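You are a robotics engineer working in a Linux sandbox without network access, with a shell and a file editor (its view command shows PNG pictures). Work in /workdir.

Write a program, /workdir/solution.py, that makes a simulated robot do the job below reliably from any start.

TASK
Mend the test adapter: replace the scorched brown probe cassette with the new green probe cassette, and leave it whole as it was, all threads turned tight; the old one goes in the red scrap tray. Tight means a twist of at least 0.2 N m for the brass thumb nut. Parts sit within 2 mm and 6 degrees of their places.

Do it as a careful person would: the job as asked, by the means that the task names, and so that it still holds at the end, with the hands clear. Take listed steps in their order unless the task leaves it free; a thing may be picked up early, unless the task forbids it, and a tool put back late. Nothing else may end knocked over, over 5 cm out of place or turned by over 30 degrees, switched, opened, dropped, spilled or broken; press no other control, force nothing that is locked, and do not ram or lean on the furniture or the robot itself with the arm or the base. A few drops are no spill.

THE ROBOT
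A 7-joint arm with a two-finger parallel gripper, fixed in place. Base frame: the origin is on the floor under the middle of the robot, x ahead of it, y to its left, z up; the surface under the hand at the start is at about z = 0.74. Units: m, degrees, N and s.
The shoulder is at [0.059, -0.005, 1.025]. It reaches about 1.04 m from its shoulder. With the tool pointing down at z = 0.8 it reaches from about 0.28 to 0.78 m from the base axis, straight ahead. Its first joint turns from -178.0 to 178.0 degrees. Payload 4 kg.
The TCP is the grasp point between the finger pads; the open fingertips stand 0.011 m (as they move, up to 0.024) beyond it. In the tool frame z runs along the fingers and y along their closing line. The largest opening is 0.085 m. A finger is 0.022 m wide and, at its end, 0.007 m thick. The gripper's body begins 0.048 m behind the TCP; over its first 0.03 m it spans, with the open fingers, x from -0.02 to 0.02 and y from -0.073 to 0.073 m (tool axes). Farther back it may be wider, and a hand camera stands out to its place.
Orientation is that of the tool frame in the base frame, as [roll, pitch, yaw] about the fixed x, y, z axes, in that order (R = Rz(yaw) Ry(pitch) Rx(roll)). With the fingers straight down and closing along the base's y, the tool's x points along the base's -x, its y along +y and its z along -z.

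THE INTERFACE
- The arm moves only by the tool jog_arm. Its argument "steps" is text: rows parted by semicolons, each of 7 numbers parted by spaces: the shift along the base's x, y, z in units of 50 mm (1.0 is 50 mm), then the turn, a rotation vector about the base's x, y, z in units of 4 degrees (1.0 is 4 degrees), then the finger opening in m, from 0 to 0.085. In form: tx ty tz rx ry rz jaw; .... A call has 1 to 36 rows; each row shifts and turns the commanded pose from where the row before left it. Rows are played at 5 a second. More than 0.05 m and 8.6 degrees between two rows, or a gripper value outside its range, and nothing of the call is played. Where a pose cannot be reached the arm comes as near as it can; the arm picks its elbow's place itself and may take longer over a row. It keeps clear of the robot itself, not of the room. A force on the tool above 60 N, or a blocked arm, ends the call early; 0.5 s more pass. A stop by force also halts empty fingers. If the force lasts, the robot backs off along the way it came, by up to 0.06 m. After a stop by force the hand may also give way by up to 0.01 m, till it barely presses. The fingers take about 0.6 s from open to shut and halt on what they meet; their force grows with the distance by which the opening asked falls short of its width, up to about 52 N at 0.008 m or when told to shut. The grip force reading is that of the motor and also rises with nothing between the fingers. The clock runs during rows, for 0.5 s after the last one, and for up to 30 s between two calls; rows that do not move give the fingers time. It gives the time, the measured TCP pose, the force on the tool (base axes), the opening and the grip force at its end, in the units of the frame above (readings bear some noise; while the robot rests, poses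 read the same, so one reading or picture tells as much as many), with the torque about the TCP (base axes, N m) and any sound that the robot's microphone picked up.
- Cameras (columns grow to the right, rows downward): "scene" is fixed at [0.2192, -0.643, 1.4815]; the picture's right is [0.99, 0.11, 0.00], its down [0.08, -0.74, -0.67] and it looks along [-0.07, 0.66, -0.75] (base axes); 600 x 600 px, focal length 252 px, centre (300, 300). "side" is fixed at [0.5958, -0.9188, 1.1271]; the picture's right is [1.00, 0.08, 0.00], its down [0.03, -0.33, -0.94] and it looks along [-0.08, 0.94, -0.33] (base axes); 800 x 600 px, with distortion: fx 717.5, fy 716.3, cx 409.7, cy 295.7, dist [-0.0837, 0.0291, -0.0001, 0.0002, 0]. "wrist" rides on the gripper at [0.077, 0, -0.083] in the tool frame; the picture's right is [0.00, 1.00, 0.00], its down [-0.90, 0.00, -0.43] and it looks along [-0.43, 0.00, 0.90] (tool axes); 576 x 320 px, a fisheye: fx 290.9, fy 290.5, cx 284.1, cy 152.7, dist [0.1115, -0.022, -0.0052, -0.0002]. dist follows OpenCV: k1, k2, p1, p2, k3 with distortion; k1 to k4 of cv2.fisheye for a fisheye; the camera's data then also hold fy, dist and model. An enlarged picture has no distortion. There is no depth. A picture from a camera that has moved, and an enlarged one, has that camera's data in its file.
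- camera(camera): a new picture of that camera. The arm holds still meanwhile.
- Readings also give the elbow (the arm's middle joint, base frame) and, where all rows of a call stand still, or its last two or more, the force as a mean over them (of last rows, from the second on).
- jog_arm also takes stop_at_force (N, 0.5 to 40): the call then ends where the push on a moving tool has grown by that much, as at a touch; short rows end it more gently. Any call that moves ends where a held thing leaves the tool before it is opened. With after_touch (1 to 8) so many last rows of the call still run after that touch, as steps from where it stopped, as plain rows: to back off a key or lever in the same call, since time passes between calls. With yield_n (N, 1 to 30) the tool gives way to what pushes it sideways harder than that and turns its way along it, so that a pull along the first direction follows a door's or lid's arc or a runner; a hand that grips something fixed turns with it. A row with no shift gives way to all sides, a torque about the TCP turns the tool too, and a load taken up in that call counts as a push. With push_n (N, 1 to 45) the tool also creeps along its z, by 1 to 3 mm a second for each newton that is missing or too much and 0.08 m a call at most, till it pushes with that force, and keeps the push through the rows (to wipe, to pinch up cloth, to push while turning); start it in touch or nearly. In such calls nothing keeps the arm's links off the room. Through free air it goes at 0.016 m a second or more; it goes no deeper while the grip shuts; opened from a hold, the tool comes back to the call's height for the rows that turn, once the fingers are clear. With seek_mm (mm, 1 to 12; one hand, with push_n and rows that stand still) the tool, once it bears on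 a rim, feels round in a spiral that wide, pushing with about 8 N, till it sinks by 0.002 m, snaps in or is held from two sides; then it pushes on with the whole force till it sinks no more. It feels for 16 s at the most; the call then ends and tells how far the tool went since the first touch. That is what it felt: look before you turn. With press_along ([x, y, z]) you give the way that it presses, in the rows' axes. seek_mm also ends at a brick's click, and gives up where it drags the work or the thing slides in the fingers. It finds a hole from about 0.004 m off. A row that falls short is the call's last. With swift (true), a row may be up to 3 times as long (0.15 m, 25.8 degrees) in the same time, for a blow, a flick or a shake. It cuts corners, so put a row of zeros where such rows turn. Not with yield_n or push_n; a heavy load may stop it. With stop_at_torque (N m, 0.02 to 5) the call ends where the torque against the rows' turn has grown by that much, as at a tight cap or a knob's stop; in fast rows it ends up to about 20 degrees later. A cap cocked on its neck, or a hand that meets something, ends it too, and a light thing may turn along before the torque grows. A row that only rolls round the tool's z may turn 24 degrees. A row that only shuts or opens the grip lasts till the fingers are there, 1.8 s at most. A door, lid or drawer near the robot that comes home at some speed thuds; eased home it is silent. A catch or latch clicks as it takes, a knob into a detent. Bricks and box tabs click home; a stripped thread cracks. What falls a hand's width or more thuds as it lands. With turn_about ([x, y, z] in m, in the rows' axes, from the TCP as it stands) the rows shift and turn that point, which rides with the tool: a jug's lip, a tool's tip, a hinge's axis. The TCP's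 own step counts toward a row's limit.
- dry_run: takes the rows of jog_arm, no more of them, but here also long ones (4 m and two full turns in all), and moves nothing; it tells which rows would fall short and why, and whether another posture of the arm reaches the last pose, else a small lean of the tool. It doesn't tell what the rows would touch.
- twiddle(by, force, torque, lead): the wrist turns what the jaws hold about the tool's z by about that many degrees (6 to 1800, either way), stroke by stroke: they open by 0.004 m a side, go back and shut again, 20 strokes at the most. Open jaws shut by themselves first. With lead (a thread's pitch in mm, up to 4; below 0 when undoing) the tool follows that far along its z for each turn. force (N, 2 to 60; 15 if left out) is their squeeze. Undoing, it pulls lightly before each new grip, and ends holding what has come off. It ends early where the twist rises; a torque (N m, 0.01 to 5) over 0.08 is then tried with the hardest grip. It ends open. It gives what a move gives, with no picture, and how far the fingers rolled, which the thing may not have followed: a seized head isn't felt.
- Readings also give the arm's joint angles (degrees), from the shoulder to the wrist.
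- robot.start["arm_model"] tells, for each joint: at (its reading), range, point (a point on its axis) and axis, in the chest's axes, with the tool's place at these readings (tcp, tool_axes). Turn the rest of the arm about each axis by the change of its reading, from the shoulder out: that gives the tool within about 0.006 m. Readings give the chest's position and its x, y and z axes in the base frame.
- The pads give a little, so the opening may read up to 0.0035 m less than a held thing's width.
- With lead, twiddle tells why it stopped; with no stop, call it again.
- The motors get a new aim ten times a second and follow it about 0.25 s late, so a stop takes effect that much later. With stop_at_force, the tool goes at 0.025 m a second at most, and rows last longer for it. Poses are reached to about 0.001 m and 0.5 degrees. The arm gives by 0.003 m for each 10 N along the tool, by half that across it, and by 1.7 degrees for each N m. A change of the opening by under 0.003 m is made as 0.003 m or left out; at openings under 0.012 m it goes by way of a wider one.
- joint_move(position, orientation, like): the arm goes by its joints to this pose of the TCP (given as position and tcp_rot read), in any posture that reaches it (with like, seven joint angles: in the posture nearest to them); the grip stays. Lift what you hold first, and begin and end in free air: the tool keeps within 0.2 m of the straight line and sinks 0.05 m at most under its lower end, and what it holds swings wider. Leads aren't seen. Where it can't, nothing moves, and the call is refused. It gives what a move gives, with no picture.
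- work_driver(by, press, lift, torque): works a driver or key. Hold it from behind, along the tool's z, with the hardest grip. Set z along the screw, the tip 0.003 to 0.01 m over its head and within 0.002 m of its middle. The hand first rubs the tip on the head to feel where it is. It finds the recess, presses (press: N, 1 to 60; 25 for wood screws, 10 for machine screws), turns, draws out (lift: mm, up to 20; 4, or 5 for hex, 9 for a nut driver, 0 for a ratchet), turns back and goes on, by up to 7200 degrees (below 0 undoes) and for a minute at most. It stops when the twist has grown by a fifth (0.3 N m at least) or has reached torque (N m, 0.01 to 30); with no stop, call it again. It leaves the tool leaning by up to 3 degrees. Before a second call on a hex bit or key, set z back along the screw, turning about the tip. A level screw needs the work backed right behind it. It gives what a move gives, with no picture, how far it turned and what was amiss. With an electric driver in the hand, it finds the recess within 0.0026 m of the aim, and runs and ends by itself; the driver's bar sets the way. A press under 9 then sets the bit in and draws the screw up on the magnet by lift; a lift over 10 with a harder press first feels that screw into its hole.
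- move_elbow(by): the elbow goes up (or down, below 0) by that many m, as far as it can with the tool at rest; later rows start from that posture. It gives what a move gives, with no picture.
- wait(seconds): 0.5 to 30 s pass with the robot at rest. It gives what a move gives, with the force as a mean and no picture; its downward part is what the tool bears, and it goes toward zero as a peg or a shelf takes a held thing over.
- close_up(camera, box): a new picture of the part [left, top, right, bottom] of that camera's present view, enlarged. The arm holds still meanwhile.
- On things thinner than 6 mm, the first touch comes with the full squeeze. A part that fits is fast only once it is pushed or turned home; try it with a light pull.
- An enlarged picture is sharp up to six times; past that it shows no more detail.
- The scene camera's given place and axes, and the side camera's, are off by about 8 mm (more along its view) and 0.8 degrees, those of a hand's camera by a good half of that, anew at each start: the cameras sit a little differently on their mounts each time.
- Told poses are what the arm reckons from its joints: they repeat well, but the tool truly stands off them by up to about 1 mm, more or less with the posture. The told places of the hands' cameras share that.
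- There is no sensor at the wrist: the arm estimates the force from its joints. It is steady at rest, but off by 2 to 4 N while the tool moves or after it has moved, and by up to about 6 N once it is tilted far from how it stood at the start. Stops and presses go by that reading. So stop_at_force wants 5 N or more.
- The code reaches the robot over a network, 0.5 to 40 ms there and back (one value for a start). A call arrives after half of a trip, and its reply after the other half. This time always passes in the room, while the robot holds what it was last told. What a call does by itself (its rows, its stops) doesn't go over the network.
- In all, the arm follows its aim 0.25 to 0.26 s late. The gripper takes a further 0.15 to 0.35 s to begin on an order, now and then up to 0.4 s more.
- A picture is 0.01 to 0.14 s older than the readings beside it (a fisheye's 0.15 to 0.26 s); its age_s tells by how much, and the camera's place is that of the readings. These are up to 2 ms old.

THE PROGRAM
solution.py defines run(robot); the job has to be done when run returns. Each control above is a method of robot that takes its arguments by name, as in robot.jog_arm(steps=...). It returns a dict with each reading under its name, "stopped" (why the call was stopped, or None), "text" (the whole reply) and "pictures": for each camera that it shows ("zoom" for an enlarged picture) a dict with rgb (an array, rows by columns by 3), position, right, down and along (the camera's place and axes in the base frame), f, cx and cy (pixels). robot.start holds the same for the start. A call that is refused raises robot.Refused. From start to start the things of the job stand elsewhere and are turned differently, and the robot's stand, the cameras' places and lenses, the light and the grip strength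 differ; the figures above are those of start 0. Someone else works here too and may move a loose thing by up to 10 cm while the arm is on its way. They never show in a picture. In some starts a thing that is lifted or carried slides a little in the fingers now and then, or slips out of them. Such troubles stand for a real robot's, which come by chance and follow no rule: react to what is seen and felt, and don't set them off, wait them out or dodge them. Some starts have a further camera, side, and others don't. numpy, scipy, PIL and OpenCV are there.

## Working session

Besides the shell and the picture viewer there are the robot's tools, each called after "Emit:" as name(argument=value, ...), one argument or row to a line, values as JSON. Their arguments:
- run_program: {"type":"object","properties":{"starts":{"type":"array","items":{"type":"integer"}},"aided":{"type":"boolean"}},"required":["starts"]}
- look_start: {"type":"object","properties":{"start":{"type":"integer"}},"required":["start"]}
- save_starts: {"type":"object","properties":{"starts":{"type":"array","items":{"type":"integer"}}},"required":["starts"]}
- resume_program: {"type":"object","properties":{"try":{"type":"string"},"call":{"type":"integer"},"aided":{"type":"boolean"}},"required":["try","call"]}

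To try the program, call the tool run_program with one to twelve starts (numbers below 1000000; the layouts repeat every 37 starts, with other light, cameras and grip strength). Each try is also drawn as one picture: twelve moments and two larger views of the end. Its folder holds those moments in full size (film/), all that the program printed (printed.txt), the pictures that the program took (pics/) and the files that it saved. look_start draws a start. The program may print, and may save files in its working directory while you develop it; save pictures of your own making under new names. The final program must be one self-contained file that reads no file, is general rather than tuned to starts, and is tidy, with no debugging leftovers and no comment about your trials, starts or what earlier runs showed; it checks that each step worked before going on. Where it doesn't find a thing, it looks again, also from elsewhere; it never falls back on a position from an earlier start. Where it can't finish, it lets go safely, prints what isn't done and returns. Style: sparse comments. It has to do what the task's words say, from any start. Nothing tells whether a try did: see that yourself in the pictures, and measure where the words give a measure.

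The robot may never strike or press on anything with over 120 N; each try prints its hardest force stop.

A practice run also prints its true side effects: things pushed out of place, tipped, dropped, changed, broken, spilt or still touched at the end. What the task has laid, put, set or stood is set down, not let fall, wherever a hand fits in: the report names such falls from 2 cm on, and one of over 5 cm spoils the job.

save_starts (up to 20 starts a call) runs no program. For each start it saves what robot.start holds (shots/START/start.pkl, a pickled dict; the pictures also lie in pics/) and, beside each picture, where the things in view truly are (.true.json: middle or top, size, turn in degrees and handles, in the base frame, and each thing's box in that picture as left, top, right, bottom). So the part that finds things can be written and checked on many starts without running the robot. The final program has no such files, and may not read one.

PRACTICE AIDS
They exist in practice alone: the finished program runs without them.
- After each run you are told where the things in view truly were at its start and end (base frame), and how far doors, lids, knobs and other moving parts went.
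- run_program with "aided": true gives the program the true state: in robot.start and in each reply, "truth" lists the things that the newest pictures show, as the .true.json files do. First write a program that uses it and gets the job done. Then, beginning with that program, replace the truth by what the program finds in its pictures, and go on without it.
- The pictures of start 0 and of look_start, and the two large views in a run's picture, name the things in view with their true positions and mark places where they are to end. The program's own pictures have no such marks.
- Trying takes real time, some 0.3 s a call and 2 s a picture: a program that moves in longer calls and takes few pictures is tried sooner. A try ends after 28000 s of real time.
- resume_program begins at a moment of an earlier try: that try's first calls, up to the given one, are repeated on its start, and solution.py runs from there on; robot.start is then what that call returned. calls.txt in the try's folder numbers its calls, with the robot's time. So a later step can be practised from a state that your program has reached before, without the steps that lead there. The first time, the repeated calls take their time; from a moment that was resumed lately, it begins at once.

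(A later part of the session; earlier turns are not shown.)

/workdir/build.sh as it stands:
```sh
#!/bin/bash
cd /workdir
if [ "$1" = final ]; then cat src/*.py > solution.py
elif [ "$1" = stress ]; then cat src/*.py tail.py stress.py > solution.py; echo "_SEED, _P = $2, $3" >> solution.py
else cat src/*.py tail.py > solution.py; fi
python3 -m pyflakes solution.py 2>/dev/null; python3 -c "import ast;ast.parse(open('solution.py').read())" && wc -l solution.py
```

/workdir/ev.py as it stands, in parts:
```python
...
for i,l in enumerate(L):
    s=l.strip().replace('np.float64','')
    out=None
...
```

Emit:
run_program(
  starts=[20005,20002,20011,20021],
  aided=true,
)

```text
start 20005: the program ran to its end; ended at 1968 s after 691 calls; force stops 0; side effects: none; picture: runs/035_start20005/film.png
truly, at the start (base frame, m): grey test adapter middle [0.405, 0.32, 0.778], turned -83.0 degrees; green probe cassette middle [0.348, 0.664, 0.755], turned 156.0 degrees; blue clamping frame middle [0.406, 0.321, 0.799], turned -83.0 degrees; brass thumb nut middle [0.399, 0.386, 0.812], turned -83.0 degrees; brass thumb nut middle [0.414, 0.255, 0.812], turned -83.0 degrees; scorched brown probe cassette middle [0.406, 0.321, 0.789], turned -83.0 degrees; red scrap tray top [0.647, 0.237, 0.744], turned -45.0 degrees; red scrap tray middle [0.647, 0.237, 0.755], turned -45.0 degrees
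truly, at the end (base frame, m): grey test adapter middle [0.406, 0.32, 0.778], turned -84.0 degrees; green probe cassette middle [0.407, 0.32, 0.789], turned 96.0 degrees; blue clamping frame middle [0.407, 0.32, 0.799], turned -83.0 degrees; brass thumb nut middle [0.399, 0.386, 0.812], turned -179.0 degrees; brass thumb nut middle [0.414, 0.255, 0.812], turned 64.0 degrees; scorched brown probe cassette middle [0.648, 0.237, 0.759], turned 135.0 degrees; red scrap tray top [0.647, 0.238, 0.744], turned -45.0 degrees; red scrap tray middle [0.647, 0.238, 0.755], turned -45.0 degrees
Trouble: stopped in row 10: the held thing left the tool; the commanded pose is now the measured one.
Trouble: caught by its top on purpose.
Trouble: stopped in row 12: the held thing left the tool; the commanded pose is now the measured one.
Trouble: stopped in row 9: the held thing left the tool; the commanded pose is now the measured one.
Trouble: no way to reach it.
Trouble: no way to reach it.
Trouble: stopped in row 8: the held thing left the tool; the commanded pose is now the measured one.
Trouble: no way to reach it.
Trouble: no way to reach it.
Trouble: no way to reach it.
Trouble: caught by its top on purpose.
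Trouble: stopped in row 14: the held thing left the tool; the commanded pose is now the measured one.
Trouble: the green cassette is not where it should be.
Done.
real 742 s, 135 views

start 20002: the program ran to its end; ended at 1467 s after 423 calls; force stops 0; side effects: none; picture: runs/035_start20002/film.png
truly, at the start (base frame, m): grey test adapter middle [0.492, 0.443, 0.778], turned -65.0 degrees; green probe cassette middle [0.287, 0.517, 0.755], turned 94.0 degrees; blue clamping frame middle [0.493, 0.444, 0.799], turned -65.0 degrees; brass thumb nut middle [0.465, 0.504, 0.812], turned -65.0 degrees; brass thumb nut middle [0.52, 0.384, 0.812], turned -65.0 degrees; scorched brown probe cassette middle [0.493, 0.444, 0.789], turned -65.0 degrees; red scrap tray top [0.647, 0.237, 0.744], turned -45.0 degrees; red scrap tray middle [0.647, 0.237, 0.755], turned -45.0 degrees
truly, at the end (base frame, m): grey test adapter middle [0.492, 0.443, 0.778], turned -65.0 degrees; green probe cassette middle [0.493, 0.444, 0.789], turned -65.0 degrees; blue clamping frame middle [0.493, 0.444, 0.799], turned -65.0 degrees; brass thumb nut middle [0.465, 0.503, 0.812], turned -116.0 degrees; brass thumb nut middle [0.521, 0.384, 0.812], turned -82.0 degrees; scorched brown probe cassette middle [0.648, 0.238, 0.759], turned 135.0 degrees; red scrap tray top [0.647, 0.237, 0.744], turned -45.0 degrees; red scrap tray middle [0.647, 0.237, 0.755], turned -45.0 degrees
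Trouble: caught by its top on purpose.
Trouble: caught by its top on purpose.
Done.
real 565 s, 79 views

start 20011: the program ran to its end; ended at 1578 s after 478 calls; force stops 0; side effects: none; picture: runs/035_start20011/film.png
truly, at the start (base frame, m): grey test adapter middle [0.518, -0.035, 0.778], turned -107.0 degrees; green probe cassette middle [0.565, 0.144, 0.755], turned -71.0 degrees; blue clamping frame middle [0.518, -0.035, 0.799], turned -107.0 degrees; brass thumb nut middle [0.537, 0.028, 0.812], turned -107.0 degrees; brass thumb nut middle [0.5, -0.099, 0.812], turned -107.0 degrees; scorched brown probe cassette middle [0.518, -0.035, 0.789], turned -107.0 degrees; red scrap tray top [0.575, -0.29, 0.744], turned -90.0 degrees
truly, at the end (base frame, m): grey test adapter middle [0.518, -0.035, 0.778], turned -106.0 degrees; green probe cassette middle [0.519, -0.035, 0.789], turned -106.0 degrees; blue clamping frame middle [0.519, -0.035, 0.799], turned -106.0 degrees; brass thumb nut middle [0.537, 0.028, 0.812], turned -119.0 degrees; brass thumb nut middle [0.5, -0.099, 0.812], turned 118.0 degrees; scorched brown probe cassette middle [0.576, -0.291, 0.759], turned 90.0 degrees; red scrap tray top [0.575, -0.29, 0.744], turned -90.0 degrees; red scrap tray middle [0.575, -0.29, 0.755], turned -90.0 degrees
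Trouble: caught by its top on purpose.
Trouble: caught by its top on purpose.
Trouble: stopped in row 10: the held thing left the tool; the commanded pose is now the measured one.
Trouble: the green cassette is not where it should be.
Trouble: the fingers do not get round the green cassette.
Done.
real 625 s, 91 views

start 20021: the program ran to its end; ended at 1570 s after 495 calls; force stops 0; side effects: none; picture: runs/035_start20021/film.png
truly, at the start (base frame, m): grey test adapter middle [0.681, -0.07, 0.778], turned -67.0 degrees; green probe cassette middle [0.7, 0.116, 0.755], turned 30.0 degrees; blue clamping frame middle [0.682, -0.07, 0.799], turned -67.0 degrees; brass thumb nut middle [0.656, -0.009, 0.812], turned -67.0 degrees; brass thumb nut middle [0.707, -0.131, 0.812], turned -67.0 degrees; scorched brown probe cassette middle [0.682, -0.07, 0.789], turned -67.0 degrees; red scrap tray top [0.575, -0.29, 0.744], turned -90.0 degrees; red scrap tray middle [0.575, -0.29, 0.755], turned -90.0 degrees
truly, at the end (base frame, m): grey test adapter middle [0.681, -0.07, 0.778], turned -67.0 degrees; green probe cassette middle [0.682, -0.069, 0.789], turned -67.0 degrees; blue clamping frame middle [0.682, -0.069, 0.799], turned -67.0 degrees; brass thumb nut middle [0.656, -0.009, 0.812], turned 94.0 degrees; brass thumb nut middle [0.707, -0.131, 0.812], turned 177.0 degrees; scorched brown probe cassette middle [0.575, -0.29, 0.759], turned 90.0 degrees; red scrap tray top [0.575, -0.29, 0.744], turned -90.0 degrees; red scrap tray middle [0.575, -0.29, 0.755], turned -90.0 degrees
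Trouble: stopped in row 12: the held thing left the tool; the commanded pose is now the measured one.
Trouble: caught by its top on purpose.
Trouble: stopped in row 12: the held thing left the tool; the commanded pose is now the measured one.
Trouble: the brown cassette is not between the fingers.
Trouble: stopped in row 7: the held thing left the tool; the commanded pose is now the measured one.
Trouble: caught by its top on purpose.
Done.
real 660 s, 103 views
```

```bash
cd /workdir && grep -n "DROP\|^ *! \|> dislodge\|TRUTH old\|> park\|> let_go\|< feel\|< recognise" runs/035_start20005/log.txt | sed -e 's/np.float64//g' -e 's/: */: /' | grep -v "! take \|! scrap\|! take_off\|! put_on" | awk '{k=$0; sub(/^[0-9]+: /,"",k); if(k!=p)print; p=k}' | cut -c1-140 | sed -n 1,120p
```

```text
7: TRUTH old [([0.406, 0.321, 0.789], -83.0, 0)]
100: < feel v10 = 0.000608 (0.0s)
102: > park nut1
108: < feel v11 = 0.00215 (0.0s)
164: TRUTH old [([0.406, 0.321, 0.789], -84.0, 0)]
186: < feel v16 = 0.001977 (0.0s)
188: > park nut2
198: < feel v17 = 0.001837 (0.0s)
237: ! lift Trouble('stopped in row 10: the held thing left the tool; the commanded pose is now the measured one')
262: < recognise = True (8.0s)
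289: < feel v27 = 0.001176 (0.0s)
291: > park frame
297: < feel v28 = 0.001884 (0.0s)
339: TRUTH old [([0.407, 0.321, 0.789], -84.0, 0)]
343: TRUTH old [([0.407, 0.321, 0.79], -84.0, 0)]
344: DROP old 0.022
349: > park old
352: TRUTH old [([0.408, 0.321, 0.815], -84.0, 0)]
354: TRUTH old [([0.408, 0.32, 0.864], -84.0, 0)]
356: TRUTH old [([0.369, 0.284, 0.864], -84.0, 0)]
358: TRUTH old [([0.478, 0.051, 0.755], -6.0, 0)]
359: ! park Trouble('stopped in row 12: the held thing left the tool; the commanded pose is now the measured one')
360: ! free_hand Trouble('stopped in row 12: the held thing left the tool; the commanded pose is now the measured one')
382: < recognise = True (5.2s)
404: TRUTH old [([0.478, 0.052, 0.755], -6.0, 0)]
407: TRUTH old [([0.478, 0.052, 0.783], -6.0, 0)]
409: TRUTH old [([0.478, 0.052, 0.808], -6.0, 0)]
411: TRUTH old [([0.478, 0.052, 0.851], -6.0, 0)]
414: < feel v40 = 0.00106 (0.0s)
418: TRUTH old [([0.578, 0.155, 0.755], -41.0, 180)]
441: < recognise = True (6.6s)
463: TRUTH old [([0.579, 0.155, 0.756], -41.0, 180)]
466: TRUTH old [([0.579, 0.156, 0.784], -41.0, 180)]
468: TRUTH old [([0.579, 0.155, 0.808], -41.0, 180)]
470: TRUTH old [([0.579, 0.156, 0.852], -41.0, 180)]
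473: < feel v48 = 0.0008449 (0.0s)
475: ! choose NoWay('no way to reach it')
479: > park old
482: TRUTH old [([0.457, 0.121, 0.852], -41.0, 180)]
484: TRUTH old [([0.48, -0.017, 0.877], -88.0, 91)]
486: TRUTH old [([0.659, -0.017, 0.876], -88.0, 91)]
488: TRUTH old [([0.659, -0.017, 0.876], -87.0, 91)]
490: TRUTH old [([0.659, -0.017, 0.875], -87.0, 91)]
493: < feel v49 = 0.004598 (0.0s)
496: TRUTH old [([0.66, -0.016, 0.9], -87.0, 91)]
498: TRUTH old [([0.659, -0.015, 0.88], -91.0, 90)]
501: < feel v50 = 0.0004042 (0.0s)
503: TRUTH old [([0.659, -0.015, 0.88], -92.0, 90)]
505: TRUTH old [([0.659, -0.015, 0.821], -91.0, 90)]
507: TRUTH old [([0.659, -0.014, 0.796], -91.0, 90)]
510: TRUTH old [([0.66, -0.014, 0.785], -92.0, 90)]
512: TRUTH old [([0.66, -0.014, 0.785], -90.0, 90)]
516: TRUTH old [([0.66, -0.014, 0.785], -91.0, 90)]
547: TRUTH old [([0.661, -0.014, 0.785], -9.0, 90)]
550: TRUTH old [([0.661, -0.014, 0.813], -10.0, 90)]
552: TRUTH old [([0.661, -0.014, 0.838], -30.0, 90)]
554: TRUTH old [([0.661, -0.014, 0.88], -50.0, 90)]
557: < feel v55 = 0.0006622 (0.0s)
559: ! choose NoWay('no way to reach it')
563: TRUTH old [([0.661, -0.014, 0.88], -57.0, 90)]
564: > park old
567: TRUTH old [([0.48, -0.01, 0.88], -78.0, 90)]
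569: TRUTH old [([0.48, -0.009, 0.88], 30.0, 90)]
571: TRUTH old [([0.636, 0.072, 0.755], 88.0, 180)]
572: ! park Trouble('stopped in row 8: the held thing left the tool; the commanded pose is now the measured one')
573: ! free_hand Trouble('stopped in row 8: the held thing left the tool; the commanded pose is now the measured one')
601: < recognise = True (5.5s)
622: TRUTH old [([0.637, 0.072, 0.755], 89.0, 180)]
625: TRUTH old [([0.638, 0.072, 0.784], 89.0, 180)]
627: TRUTH old [([0.638, 0.072, 0.809], 89.0, 180)]
629: TRUTH old [([0.638, 0.072, 0.851], 89.0, 180)]
632: < feel v63 = 0.00102 (0.0s)
634: ! choose NoWay('no way to reach it')
638: TRUTH old [([0.637, 0.072, 0.851], 89.0, 180)]
639: > park old
642: TRUTH old [([0.475, 0.048, 0.852], 89.0, 180)]
644: TRUTH old [([0.477, -0.052, 0.878], -123.0, 90)]
646: TRUTH old [([0.651, -0.067, 0.877], -125.0, 91)]
649: < feel v64 = 0.004225 (0.0s)
652: TRUTH old [([0.651, -0.067, 0.902], -125.0, 91)]
654: TRUTH old [([0.659, -0.074, 0.88], 73.0, 90)]
656: TRUTH old [([0.659, -0.074, 0.881], 76.0, 90)]
658: TRUTH old [([0.659, -0.074, 0.88], 75.0, 90)]
661: < feel v65 = 0.0003971 (0.0s)
663: TRUTH old [([0.659, -0.074, 0.88], 77.0, 90)]
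665: TRUTH old [([0.659, -0.073, 0.821], 75.0, 90)]
667: TRUTH old [([0.659, -0.073, 0.796], 77.0, 90)]
670: TRUTH old [([0.659, -0.073, 0.785], 82.0, 90)]
672: TRUTH old [([0.659, -0.073, 0.785], 81.0, 90)]
676: TRUTH old [([0.659, -0.073, 0.785], -96.0, 90)]
707: TRUTH old [([0.66, -0.073, 0.785], -101.0, 90)]
710: TRUTH old [([0.66, -0.073, 0.813], -120.0, 90)]
712: TRUTH old [([0.66, -0.073, 0.839], -130.0, 90)]
714: TRUTH old [([0.66, -0.073, 0.881], -107.0, 90)]
716: TRUTH old [([0.66, -0.073, 0.881], -106.0, 90)]
718: < feel v70 = 0.0002428 (2.1s)
720: ! choose NoWay('no way to reach it')
724: TRUTH old [([0.66, -0.073, 0.881], -97.0, 90)]
725: > park old
728: TRUTH old [([0.619, -0.054, 0.882], 66.0, 89)]
730: TRUTH old [([0.619, -0.054, 0.88], 64.0, 89)]
732: TRUTH old [([0.619, -0.054, 0.881], 66.0, 89)]
735: < feel v71 = 0.0003261 (0.0s)
737: TRUTH old [([0.619, -0.054, 0.882], 66.0, 89)]
739: TRUTH old [([0.619, -0.054, 0.823], 67.0, 89)]
741: TRUTH old [([0.619, -0.054, 0.798], 64.0, 89)]
744: TRUTH old [([0.619, -0.054, 0.785], 84.0, 90)]
746: TRUTH old [([0.62, -0.054, 0.785], 85.0, 90)]
750: TRUTH old [([0.62, -0.055, 0.785], -95.0, 90)]
780: TRUTH old [([0.62, -0.055, 0.785], -73.0, 90)]
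783: TRUTH old [([0.62, -0.055, 0.813], -61.0, 90)]
785: TRUTH old [([0.62, -0.055, 0.838], -64.0, 90)]
787: TRUTH old [([0.62, -0.055, 0.881], -79.0, 90)]
789: TRUTH old [([0.62, -0.055, 0.881], -78.0, 90)]
791: < feel v76 = 0.0007805 (2.5s)
793: ! choose NoWay('no way to reach it')
797: TRUTH old [([0.62, -0.055, 0.881], -85.0, 90)]
798: > park old
801: TRUTH old [([0.477, -0.041, 0.881], -108.0, 90)]
803: TRUTH old [([0.478, 0.033, 0.88], 4.0, 90)]
```

```bash
cd /workdir && cp -r src tmp/src_v8 && ./build.sh final; awk 'length>120' solution.py | wc -l; grep -n "open(\|pickle\|truth\|_log\|import os\|import time" solution.py; grep -n "#" solution.py | cut -c1-150; md5sum solution.py
```

```text
1724 solution.py
0
19:# Heights over the adapter's foot, and the studs' distance from its middle.
33:# ---------------------------------------------------------------- poses
131:# ---------------------------------------------------------------- shapes
133:# The pads close along the y axis of `site`. Their tips come along its z, `bite` past it and nowhere past `limit`.
357:# The ways in which a thing may lie, as turns from upright.
375:# ---------------------------------------------------------------- pictures
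377:# Hue from, hue to, least saturation, most saturation, least brightness.
510:# How far a pose is expected to stray along and about its own axes.
726:# ---------------------------------------------------------------- the arm
729:MAST = 95  # Past this azimuth the arm comes near the robot's own mast.
919:# ---------------------------------------------------------------- the bench
923:# The ways in which a thing may slide between the pads: a turn about the closing line, and shifts along x and z.
973:    # The map of the table
1007:    # Choosing a pose for the hand
1032:    # Pictures
1075:    # Measuring things near where they should be
1125:    # Searching
1253:# ---------------------------------------------------------------- the job
1264:    # Picking up
1416:    # Setting down
1536:    # The nuts
1579:    # Sliding the adapter, where a nut stands too far out for the hand to be upright over it
1621:    # The order of the work
1685:                if abs(arm.opening - self.grip.width) > 0.004:  # Caught anew as it slipped, it hangs lower.
ef13a49498c9d9b633deba0fdb963028  solution.py
```

Emit:
run_program(
  starts=[74012,74013,74014,74015,74016,74017,74018,74019,74020,74021,74022,74023],
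)

```text
start 74012: the program ran to its end; ended at 1516 s after 469 calls; force stops 0; side effects: none; picture: runs/036_start74012/film.png
truly, at the start (base frame, m): grey test adapter middle [0.485, 0.289, 0.778], turned -16.0 degrees; green probe cassette middle [0.635, 0.423, 0.755], turned 145.0 degrees; blue clamping frame middle [0.485, 0.289, 0.799], turned -16.0 degrees; brass thumb nut middle [0.421, 0.307, 0.812], turned -16.0 degrees; brass thumb nut middle [0.549, 0.272, 0.812], turned -16.0 degrees; scorched brown probe cassette middle [0.485, 0.289, 0.789], turned -16.0 degrees; red scrap tray top [0.753, 0.202, 0.744], turned -45.0 degrees
truly, at the end (base frame, m): grey test adapter middle [0.485, 0.289, 0.778], turned -15.0 degrees; green probe cassette middle [0.485, 0.289, 0.789], turned 165.0 degrees; blue clamping frame middle [0.485, 0.289, 0.799], turned -15.0 degrees; brass thumb nut middle [0.421, 0.307, 0.812], turned 176.0 degrees; brass thumb nut middle [0.548, 0.272, 0.812], turned 134.0 degrees; scorched brown probe cassette middle [0.753, 0.2, 0.759], turned 135.0 degrees; red scrap tray top [0.753, 0.202, 0.744], turned -45.0 degrees
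Trouble: stopped in row 12: the held thing left the tool; the commanded pose is now the measured one.
Trouble: the green cassette is not between the fingers.
Trouble: stopped in row 9: the held thing left the tool; the commanded pose is now the measured one.
Trouble: stopped in row 11: the held thing left the tool; the commanded pose is now the measured one.
Done.

start 74013: the program ran to its end; ended at 1333 s after 372 calls; force stops 0; side effects: none; picture: runs/036_start74013/film.png
truly, at the start (base frame, m): grey test adapter middle [0.525, 0.5, 0.778], turned -23.0 degrees; green probe cassette middle [0.309, 0.469, 0.755], turned 65.0 degrees; blue clamping frame middle [0.526, 0.501, 0.799], turned -23.0 degrees; brass thumb nut middle [0.465, 0.527, 0.812], turned -23.0 degrees; brass thumb nut middle [0.586, 0.475, 0.812], turned -23.0 degrees; scorched brown probe cassette middle [0.526, 0.501, 0.789], turned -23.0 degrees; red scrap tray top [0.647, 0.237, 0.744], turned -45.0 degrees; red scrap tray middle [0.647, 0.237, 0.755], turned -45.0 degrees
truly, at the end (base frame, m): grey test adapter middle [0.516, 0.49, 0.778], turned -23.0 degrees; green probe cassette middle [0.517, 0.49, 0.789], turned -22.0 degrees; blue clamping frame middle [0.517, 0.491, 0.799], turned -23.0 degrees; brass thumb nut middle [0.456, 0.516, 0.812], turned -60.0 degrees; brass thumb nut middle [0.578, 0.465, 0.812], turned -80.0 degrees; scorched brown probe cassette middle [0.648, 0.238, 0.759], turned -45.0 degrees; red scrap tray top [0.647, 0.237, 0.744], turned -45.0 degrees; red scrap tray middle [0.647, 0.237, 0.755], turned -45.0 degrees
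Done.

start 74014: the program ran to its end; ended at 1357 s after 371 calls; force stops 0; side effects: none; picture: runs/036_start74014/film.png
truly, at the start (base frame, m): grey test adapter middle [0.563, 0.48, 0.778], turned -40.0 degrees; green probe cassette middle [0.435, 0.323, 0.755], turned -146.0 degrees; blue clamping frame middle [0.564, 0.48, 0.799], turned -40.0 degrees; brass thumb nut middle [0.513, 0.523, 0.812], turned -40.0 degrees; brass thumb nut middle [0.614, 0.438, 0.812], turned -40.0 degrees; scorched brown probe cassette middle [0.564, 0.48, 0.789], turned -40.0 degrees; red scrap tray top [0.682, 0.202, 0.744], turned -45.0 degrees
truly, at the end (base frame, m): grey test adapter middle [0.554, 0.47, 0.778], turned -40.0 degrees; green probe cassette middle [0.554, 0.47, 0.789], turned 140.0 degrees; blue clamping frame middle [0.554, 0.47, 0.799], turned -40.0 degrees; brass thumb nut middle [0.504, 0.513, 0.812], turned -97.0 degrees; brass thumb nut middle [0.604, 0.428, 0.812], turned -96.0 degrees; scorched brown probe cassette middle [0.683, 0.202, 0.759], turned -45.0 degrees; red scrap tray top [0.682, 0.202, 0.744], turned -45.0 degrees; red scrap tray middle [0.682, 0.202, 0.755], turned -45.0 degrees
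Trouble: the thumb nut is not between the fingers.
Done.

start 74015: the program ran to its end; ended at 1411 s after 391 calls; force stops 0; side effects: none; picture: runs/036_start74015/film.png
truly, at the start (base frame, m): grey test adapter middle [0.518, -0.127, 0.778], turned -76.0 degrees; green probe cassette middle [0.553, 0.075, 0.755], turned -48.0 degrees; blue clamping frame middle [0.519, -0.127, 0.799], turned -76.0 degrees; brass thumb nut middle [0.503, -0.063, 0.812], turned -76.0 degrees; brass thumb nut middle [0.535, -0.191, 0.812], turned -76.0 degrees; scorched brown probe cassette middle [0.519, -0.127, 0.789], turned -76.0 degrees; red scrap tray top [0.575, -0.34, 0.744], turned -90.0 degrees; red scrap tray middle [0.575, -0.34, 0.755], turned -90.0 degrees; leaflet middle [0.811, -0.281, 0.873], turned -69.0 degrees
truly, at the end (base frame, m): grey test adapter middle [0.518, -0.127, 0.778], turned -76.0 degrees; green probe cassette middle [0.518, -0.127, 0.789], turned -76.0 degrees; blue clamping frame middle [0.519, -0.127, 0.799], turned -76.0 degrees; brass thumb nut middle [0.502, -0.063, 0.812], turned 128.0 degrees; brass thumb nut middle [0.534, -0.191, 0.812], turned -72.0 degrees; scorched brown probe cassette middle [0.575, -0.341, 0.759], turned -90.0 degrees; red scrap tray top [0.575, -0.34, 0.744], turned -90.0 degrees
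Trouble: the thumb nut is not between the fingers.
Done.

start 74016: the program ran to its end; ended at 1348 s after 371 calls; force stops 0; side effects: none; picture: runs/036_start74016/film.png
truly, at the start (base frame, m): grey test adapter middle [0.43, 0.444, 0.778], turned -66.0 degrees; green probe cassette middle [0.356, 0.675, 0.755], turned -169.0 degrees; blue clamping frame middle [0.43, 0.444, 0.799], turned -66.0 degrees; brass thumb nut middle [0.404, 0.505, 0.812], turned -66.0 degrees; brass thumb nut middle [0.457, 0.384, 0.812], turned -66.0 degrees; scorched brown probe cassette middle [0.43, 0.444, 0.789], turned -66.0 degrees; red scrap tray top [0.647, 0.308, 0.744], turned -45.0 degrees
truly, at the end (base frame, m): grey test adapter middle [0.43, 0.444, 0.778], turned -66.0 degrees; green probe cassette middle [0.431, 0.444, 0.789], turned -66.0 degrees; blue clamping frame middle [0.431, 0.445, 0.799], turned -66.0 degrees; brass thumb nut middle [0.404, 0.505, 0.812], turned 96.0 degrees; brass thumb nut middle [0.458, 0.384, 0.812], turned 136.0 degrees; scorched brown probe cassette middle [0.647, 0.307, 0.759], turned 135.0 degrees; red scrap tray top [0.647, 0.308, 0.744], turned -45.0 degrees; red scrap tray middle [0.647, 0.308, 0.755], turned -45.0 degrees
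Trouble: the thumb nut is not between the fingers.
Done.

start 74017: the program ran to its end; ended at 1404 s after 380 calls; force stops 0; side effects: none; picture: runs/036_start74017/film.png
truly, at the start (base frame, m): grey test adapter middle [0.548, 0.415, 0.778], turned -39.0 degrees; green probe cassette middle [0.493, 0.599, 0.755], turned 46.0 degrees; blue clamping frame middle [0.549, 0.415, 0.799], turned -39.0 degrees; brass thumb nut middle [0.497, 0.457, 0.812], turned -39.0 degrees; brass thumb nut middle [0.6, 0.374, 0.812], turned -39.0 degrees; scorched brown probe cassette middle [0.549, 0.415, 0.789], turned -39.0 degrees; red scrap tray top [0.718, 0.237, 0.744], turned -45.0 degrees
truly, at the end (base frame, m): grey test adapter middle [0.548, 0.415, 0.778], turned -39.0 degrees; green probe cassette middle [0.548, 0.416, 0.789], turned -39.0 degrees; blue clamping frame middle [0.549, 0.416, 0.799], turned -39.0 degrees; brass thumb nut middle [0.497, 0.457, 0.812], turned 33.0 degrees; brass thumb nut middle [0.6, 0.374, 0.812], turned -17.0 degrees; scorched brown probe cassette middle [0.718, 0.238, 0.759], turned -45.0 degrees; red scrap tray top [0.718, 0.237, 0.744], turned -45.0 degrees
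Trouble: stopped in row 5: the held thing left the tool; the commanded pose is now the measured one.
Done.

start 74018: the program ran to its end; ended at 1332 s after 346 calls; force stops 0; side effects: none; picture: runs/036_start74018/film.png
truly, at the start (base frame, m): grey test adapter middle [0.518, -0.118, 0.778], turned -33.0 degrees; green probe cassette middle [0.605, 0.158, 0.755], turned 43.0 degrees; blue clamping frame middle [0.518, -0.118, 0.799], turned -33.0 degrees; brass thumb nut middle [0.463, -0.082, 0.812], turned -33.0 degrees; brass thumb nut middle [0.574, -0.154, 0.812], turned -33.0 degrees; scorched brown probe cassette middle [0.518, -0.118, 0.789], turned -33.0 degrees; red scrap tray top [0.575, -0.34, 0.744], turned -90.0 degrees; leaflet middle [0.822, -0.153, 0.873], turned -109.0 degrees
truly, at the end (base frame, m): grey test adapter middle [0.518, -0.118, 0.778], turned -33.0 degrees; green probe cassette middle [0.518, -0.118, 0.789], turned -33.0 degrees; blue clamping frame middle [0.518, -0.118, 0.799], turned -33.0 degrees; brass thumb nut middle [0.463, -0.082, 0.812], turned -164.0 degrees; brass thumb nut middle [0.574, -0.154, 0.812], turned -81.0 degrees; scorched brown probe cassette middle [0.575, -0.341, 0.759], turned -90.0 degrees; red scrap tray top [0.575, -0.34, 0.744], turned -90.0 degrees; leaflet middle [0.822, -0.153, 0.873], turned -109.0 degrees
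Done.

start 74019: the program ran to its end; ended at 1420 s after 407 calls; force stops 0; side effects: none; picture: runs/036_start74019/film.png
truly, at the start (base frame, m): grey test adapter middle [0.591, 0.414, 0.778], turned -104.0 degrees; green probe cassette middle [0.364, 0.451, 0.755], turned 56.0 degrees; blue clamping frame middle [0.592, 0.414, 0.799], turned -104.0 degrees; brass thumb nut middle [0.608, 0.478, 0.812], turned -104.0 degrees; brass thumb nut middle [0.576, 0.35, 0.812], turned -104.0 degrees; scorched brown probe cassette middle [0.592, 0.414, 0.789], turned -104.0 degrees; red scrap tray top [0.753, 0.202, 0.744], turned -45.0 degrees; red scrap tray middle [0.753, 0.202, 0.755], turned -45.0 degrees
truly, at the end (base frame, m): grey test adapter middle [0.589, 0.41, 0.778], turned -105.0 degrees; green probe cassette middle [0.589, 0.41, 0.789], turned -105.0 degrees; blue clamping frame middle [0.59, 0.41, 0.799], turned -104.0 degrees; brass thumb nut middle [0.606, 0.474, 0.812], turned 176.0 degrees; brass thumb nut middle [0.573, 0.346, 0.812], turned -111.0 degrees; scorched brown probe cassette middle [0.754, 0.201, 0.759], turned 135.0 degrees; red scrap tray top [0.753, 0.202, 0.744], turned -45.0 degrees
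Trouble: the fingers do not get round the green cassette.
Done.

start 74020: the program ran to its end; ended at 1413 s after 392 calls; force stops 0; side effects: none; picture: runs/036_start74020/film.png
truly, at the start (base frame, m): grey test adapter middle [0.56, 0.37, 0.778], turned -42.0 degrees; green probe cassette middle [0.379, 0.323, 0.755], turned 26.0 degrees; blue clamping frame middle [0.561, 0.371, 0.799], turned -42.0 degrees; brass thumb nut middle [0.511, 0.415, 0.812], turned -42.0 degrees; brass thumb nut middle [0.61, 0.327, 0.812], turned -42.0 degrees; scorched brown probe cassette middle [0.561, 0.371, 0.789], turned -42.0 degrees; red scrap tray top [0.753, 0.272, 0.744], turned -45.0 degrees
truly, at the end (base frame, m): grey test adapter middle [0.56, 0.371, 0.778], turned -41.0 degrees; green probe cassette middle [0.561, 0.372, 0.789], turned -41.0 degrees; blue clamping frame middle [0.561, 0.371, 0.799], turned -41.0 degrees; brass thumb nut middle [0.511, 0.415, 0.812], turned -92.0 degrees; brass thumb nut middle [0.61, 0.328, 0.812], turned 94.0 degrees; scorched brown probe cassette middle [0.753, 0.272, 0.759], turned -45.0 degrees; red scrap tray top [0.753, 0.272, 0.744], turned -45.0 degrees
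Done.

start 74021: the program ran to its end; ended at 1446 s after 420 calls; force stops 0; side effects: none; picture: runs/036_start74021/film.png
truly, at the start (base frame, m): grey test adapter middle [0.381, 0.422, 0.778], turned -5.0 degrees; green probe cassette middle [0.45, 0.653, 0.755], turned 171.0 degrees; blue clamping frame middle [0.381, 0.422, 0.799], turned -5.0 degrees; brass thumb nut middle [0.315, 0.428, 0.812], turned -5.0 degrees; brass thumb nut middle [0.446, 0.417, 0.812], turned -5.0 degrees; scorched brown probe cassette middle [0.381, 0.422, 0.789], turned -5.0 degrees; red scrap tray top [0.612, 0.272, 0.744], turned -45.0 degrees; red scrap tray middle [0.612, 0.272, 0.755], turned -45.0 degrees
truly, at the end (base frame, m): grey test adapter middle [0.38, 0.422, 0.778], turned -5.0 degrees; green probe cassette middle [0.38, 0.423, 0.789], turned 175.0 degrees; blue clamping frame middle [0.381, 0.423, 0.799], turned -5.0 degrees; brass thumb nut middle [0.315, 0.428, 0.812], turned -160.0 degrees; brass thumb nut middle [0.446, 0.417, 0.812], turned -16.0 degrees; scorched brown probe cassette middle [0.612, 0.274, 0.759], turned -45.0 degrees; red scrap tray top [0.612, 0.272, 0.744], turned -45.0 degrees; red scrap tray middle [0.612, 0.272, 0.755], turned -45.0 degrees
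Trouble: stopped in row 6: the held thing left the tool; the commanded pose is now the measured one.
Trouble: stopped in row 9: the held thing left the tool; the commanded pose is now the measured one.
Done.

start 74022: the program ran to its end; ended at 1274 s after 331 calls; force stops 0; side effects: none; picture: runs/036_start74022/film.png
truly, at the start (base frame, m): grey test adapter middle [0.492, 0.443, 0.778], turned -65.0 degrees; green probe cassette middle [0.287, 0.517, 0.755], turned 94.0 degrees; blue clamping frame middle [0.493, 0.444, 0.799], turned -65.0 degrees; brass thumb nut middle [0.465, 0.504, 0.812], turned -65.0 degrees; brass thumb nut middle [0.52, 0.384, 0.812], turned -65.0 degrees; scorched brown probe cassette middle [0.493, 0.444, 0.789], turned -65.0 degrees; red scrap tray top [0.647, 0.237, 0.744], turned -45.0 degrees
truly, at the end (base frame, m): grey test adapter middle [0.492, 0.443, 0.778], turned -65.0 degrees; green probe cassette middle [0.493, 0.444, 0.789], turned 115.0 degrees; blue clamping frame middle [0.493, 0.444, 0.799], turned -65.0 degrees; brass thumb nut middle [0.465, 0.503, 0.812], turned -123.0 degrees; brass thumb nut middle [0.521, 0.384, 0.812], turned 75.0 degrees; scorched brown probe cassette middle [0.647, 0.237, 0.759], turned 135.0 degrees; red scrap tray top [0.647, 0.237, 0.744], turned -45.0 degrees; red scrap tray middle [0.647, 0.237, 0.755], turned -45.0 degrees
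Done.

start 74023: the program ran to its end; ended at 1369 s after 384 calls; force stops 0; side effects: none; picture: runs/036_start74023/film.png
truly, at the start (base frame, m): grey test adapter middle [0.563, 0.33, 0.778], turned -10.0 degrees; green probe cassette middle [0.6, 0.622, 0.755], turned 19.0 degrees; blue clamping frame middle [0.563, 0.331, 0.799], turned -10.0 degrees; brass thumb nut middle [0.498, 0.342, 0.812], turned -10.0 degrees; brass thumb nut middle [0.628, 0.32, 0.812], turned -10.0 degrees; scorched brown probe cassette middle [0.563, 0.331, 0.789], turned -10.0 degrees; red scrap tray top [0.753, 0.202, 0.744], turned -45.0 degrees
truly, at the end (base frame, m): grey test adapter middle [0.563, 0.33, 0.778], turned -10.0 degrees; green probe cassette middle [0.563, 0.331, 0.789], turned -9.0 degrees; blue clamping frame middle [0.563, 0.332, 0.799], turned -9.0 degrees; brass thumb nut middle [0.498, 0.342, 0.812], turned 171.0 degrees; brass thumb nut middle [0.628, 0.32, 0.812], turned 113.0 degrees; scorched brown probe cassette middle [0.754, 0.202, 0.759], turned -45.0 degrees; red scrap tray top [0.753, 0.202, 0.744], turned -45.0 degrees
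Done.
```

View /workdir/runs/036_start74012/film.png

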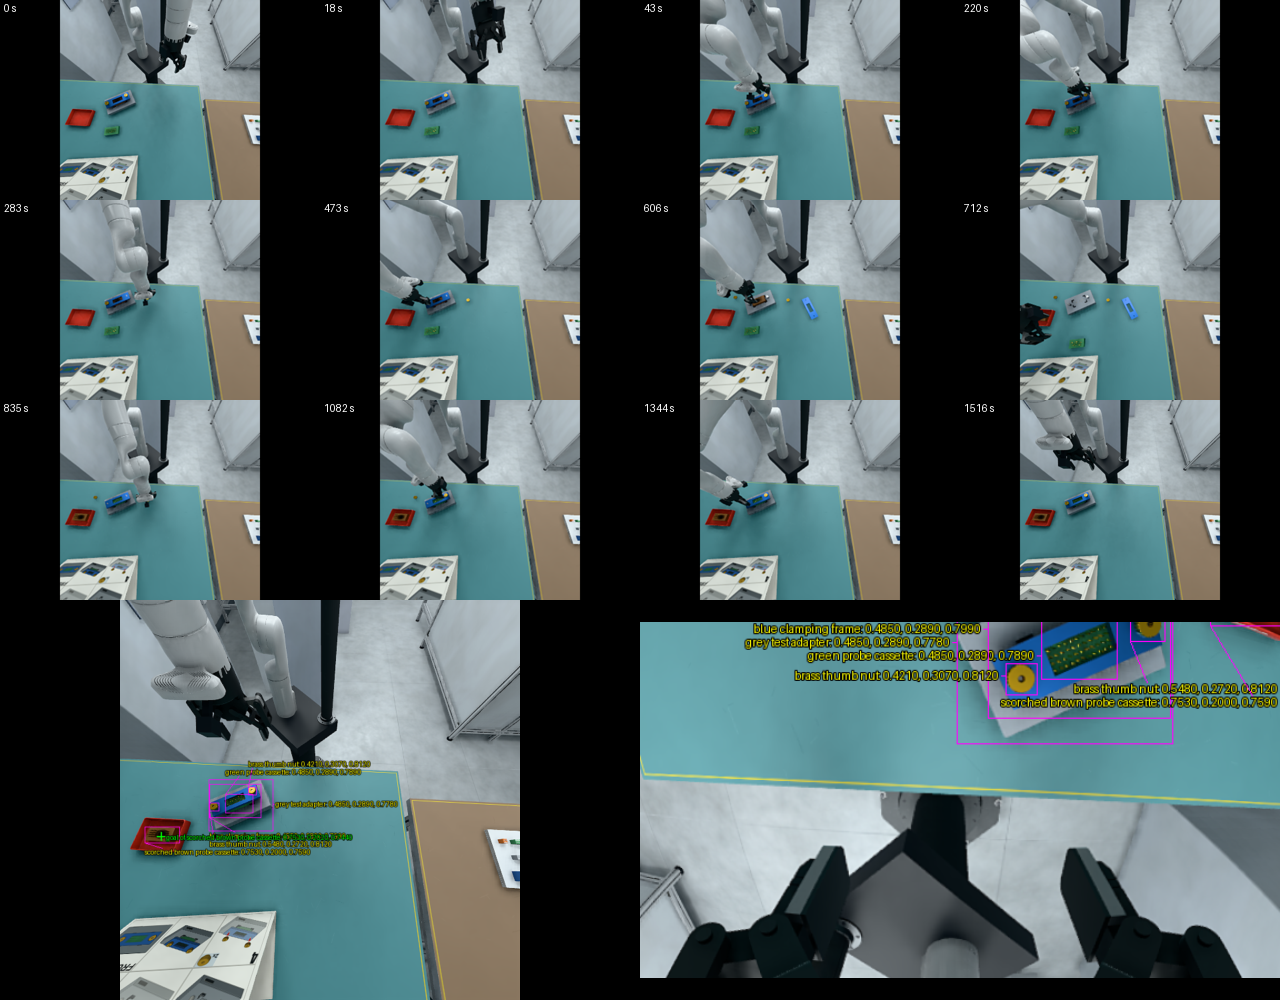

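```bash
cd /workdir && for s in 74014 74015 74016; do echo == $s; ls runs/036_start$s/pics | grep png | tr '\n' ' ' | cut -c1-1500; echo; done; head -5 runs/036_start74014/calls.txt | cut -c1-200
```

```text
== 74014
000_scene.png 000_side.png 000_wrist.png 006_wrist.png 009_wrist.png 011_wrist.png 014_zoom.png 016_zoom.png 019_zoom.png 021_zoom.png 025_zoom.png 030_zoom.png 041_zoom.png 045_zoom.png 058_zoom.png 069_zoom.png 079_zoom.png 083_wrist.png 094_zoom.png 098_zoom.png 108_zoom.png 118_zoom.png 126_zoom.png 128_wrist.png 140_zoom.png 145_zoom.png 150_zoom.png 154_zoom.png 158_wrist.png 170_zoom.png 173_zoom.png 176_zoom.png 181_zoom.png 186_zoom.png 189_wrist.png 199_zoom.png 202_zoom.png 206_zoom.png 211_zoom.png 213_zoom.png 215_zoom.png 223_zoom.png 226_zoom.png 231_zoom.png 236_zoom.png 238_zoom.png 240_zoom.png 251_zoom.png 253_zoom.png 257_zoom.png 263_wrist.png 265_wrist.png 267_zoom.png 269_zoom.png 272_zoom.png 276_zoom.png 281_zoom.png 283_zoom.png 285_zoom.png 292_zoom.png 294_zoom.png 303_zoom.png 312_zoom.png 325_zoom.png 334_zoom.png 338_zoom.png 343_zoom.png 345_zoom.png 347_zoom.png 356_zoom.png 359_zoom.png 369_zoom.png 379_zoom.png 388_zoom.png 398_zoom.png 401_zoom.png 403_zoom.png 

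== 74015
000_scene.png 000_side.png 000_wrist.png 005_wrist.png 007_wrist.png 010_wrist.png 012_zoom.png 015_zoom.png 020_zoom.png 022_zoom.png 026_zoom.png 042_zoom.png 055_zoom.png 062_zoom.png 065_wrist.png 069_wrist.png 081_zoom.png 084_zoom.png 096_zoom.png 108_zoom.png 115_zoom.png 117_wrist.png 128_zoom.png 133_zoom.png 137_zoom.png 141_zoom.png 144_wrist.png 155_zoom.png 159_zoom.png 162_zoom.png 166_zoom.png 172_zoom.png 178_wrist.png 190_zoom.png 195_zoom.png 200_zoom.png 205_zoom.png 207_zoom.png 209_zoom.png 219_zoom.png 223_zoom.png 227_zoom.png 232_zoom.png 237_zoom.png 239_zoom.png 247_zoom.png 250_zoom.png 254_zoom.png 263_wrist.png 267_wrist.png 271_zoom.png 275_zoom.png 279_zoom.png 283_zoom.png 289_zoom.png 292_zoom.png 294_zoom.png 301_zoom.png 303_zoom.png 316_zoom.png 329_zoom.png 341_zoom.png 353_zoom.png 357_zoom.png 362_zoom.png 364_zoom.png 367_zoom.png 374_zoom.png 376_zoom.png 386_zoom.png 397_zoom.png 405_zoom.png 418_zoom.png 421_zoom.png 423_zoom.png 

== 74016
000_scene.png 000_side.png 000_wrist.png 005_wrist.png 007_wrist.png 010_wrist.png 012_zoom.png 015_zoom.png 019_zoom.png 021_zoom.png 024_zoom.png 035_zoom.png 047_zoom.png 055_zoom.png 058_wrist.png 070_zoom.png 072_zoom.png 083_zoom.png 095_zoom.png 102_zoom.png 104_wrist.png 116_zoom.png 118_zoom.png 123_zoom.png 127_zoom.png 134_wrist.png 144_zoom.png 150_zoom.png 153_zoom.png 158_zoom.png 163_zoom.png 167_wrist.png 178_zoom.png 181_zoom.png 185_zoom.png 191_zoom.png 194_zoom.png 196_zoom.png 207_zoom.png 212_zoom.png 217_zoom.png 222_zoom.png 227_zoom.png 229_zoom.png 240_zoom.png 242_zoom.png 246_zoom.png 251_zoom.png 254_zoom.png 256_zoom.png 264_zoom.png 266_zoom.png 275_zoom.png 284_zoom.png 295_zoom.png 304_zoom.png 308_zoom.png 315_wrist.png 318_wrist.png 322_zoom.png 325_zoom.png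 327_zoom.png 334_zoom.png 339_zoom.png 342_zoom.png 344_zoom.png 353_zoom.png 355_zoom.png 364_zoom.png 374_zoom.png 387_zoom.png 398_zoom.png 400_zoom.png 402_zoom.png 

1 1.4 s jog_arm
2 7.0 s joint_move
3 8.9 s jog_arm
4 10.1 s jog_arm
5 10.1 s camera
```

```bash
cd /workdir && python3 - <<'E'
from PIL import Image
rows=[('74014',['253_zoom','257_zoom','263_wrist','272_zoom']),('74015',['250_zoom','254_zoom','263_wrist','279_zoom']),('74016',['304_zoom','308_zoom','315_wrist','327_zoom'])]
W=Image.new('RGB',(300*3+540,900))
for r,(s,ns) in enumerate(rows):
    x=0
    for n in ns:
        im=Image.open(f'runs/036_start{s}/pics/{n}.png').convert('RGB'); w=int(im.width*300/im.height)
        W.paste(im.resize((w,300)),(x,300*r)); x+=w
W.save('tmp/a.png')
E
```

```text
(no output)
```

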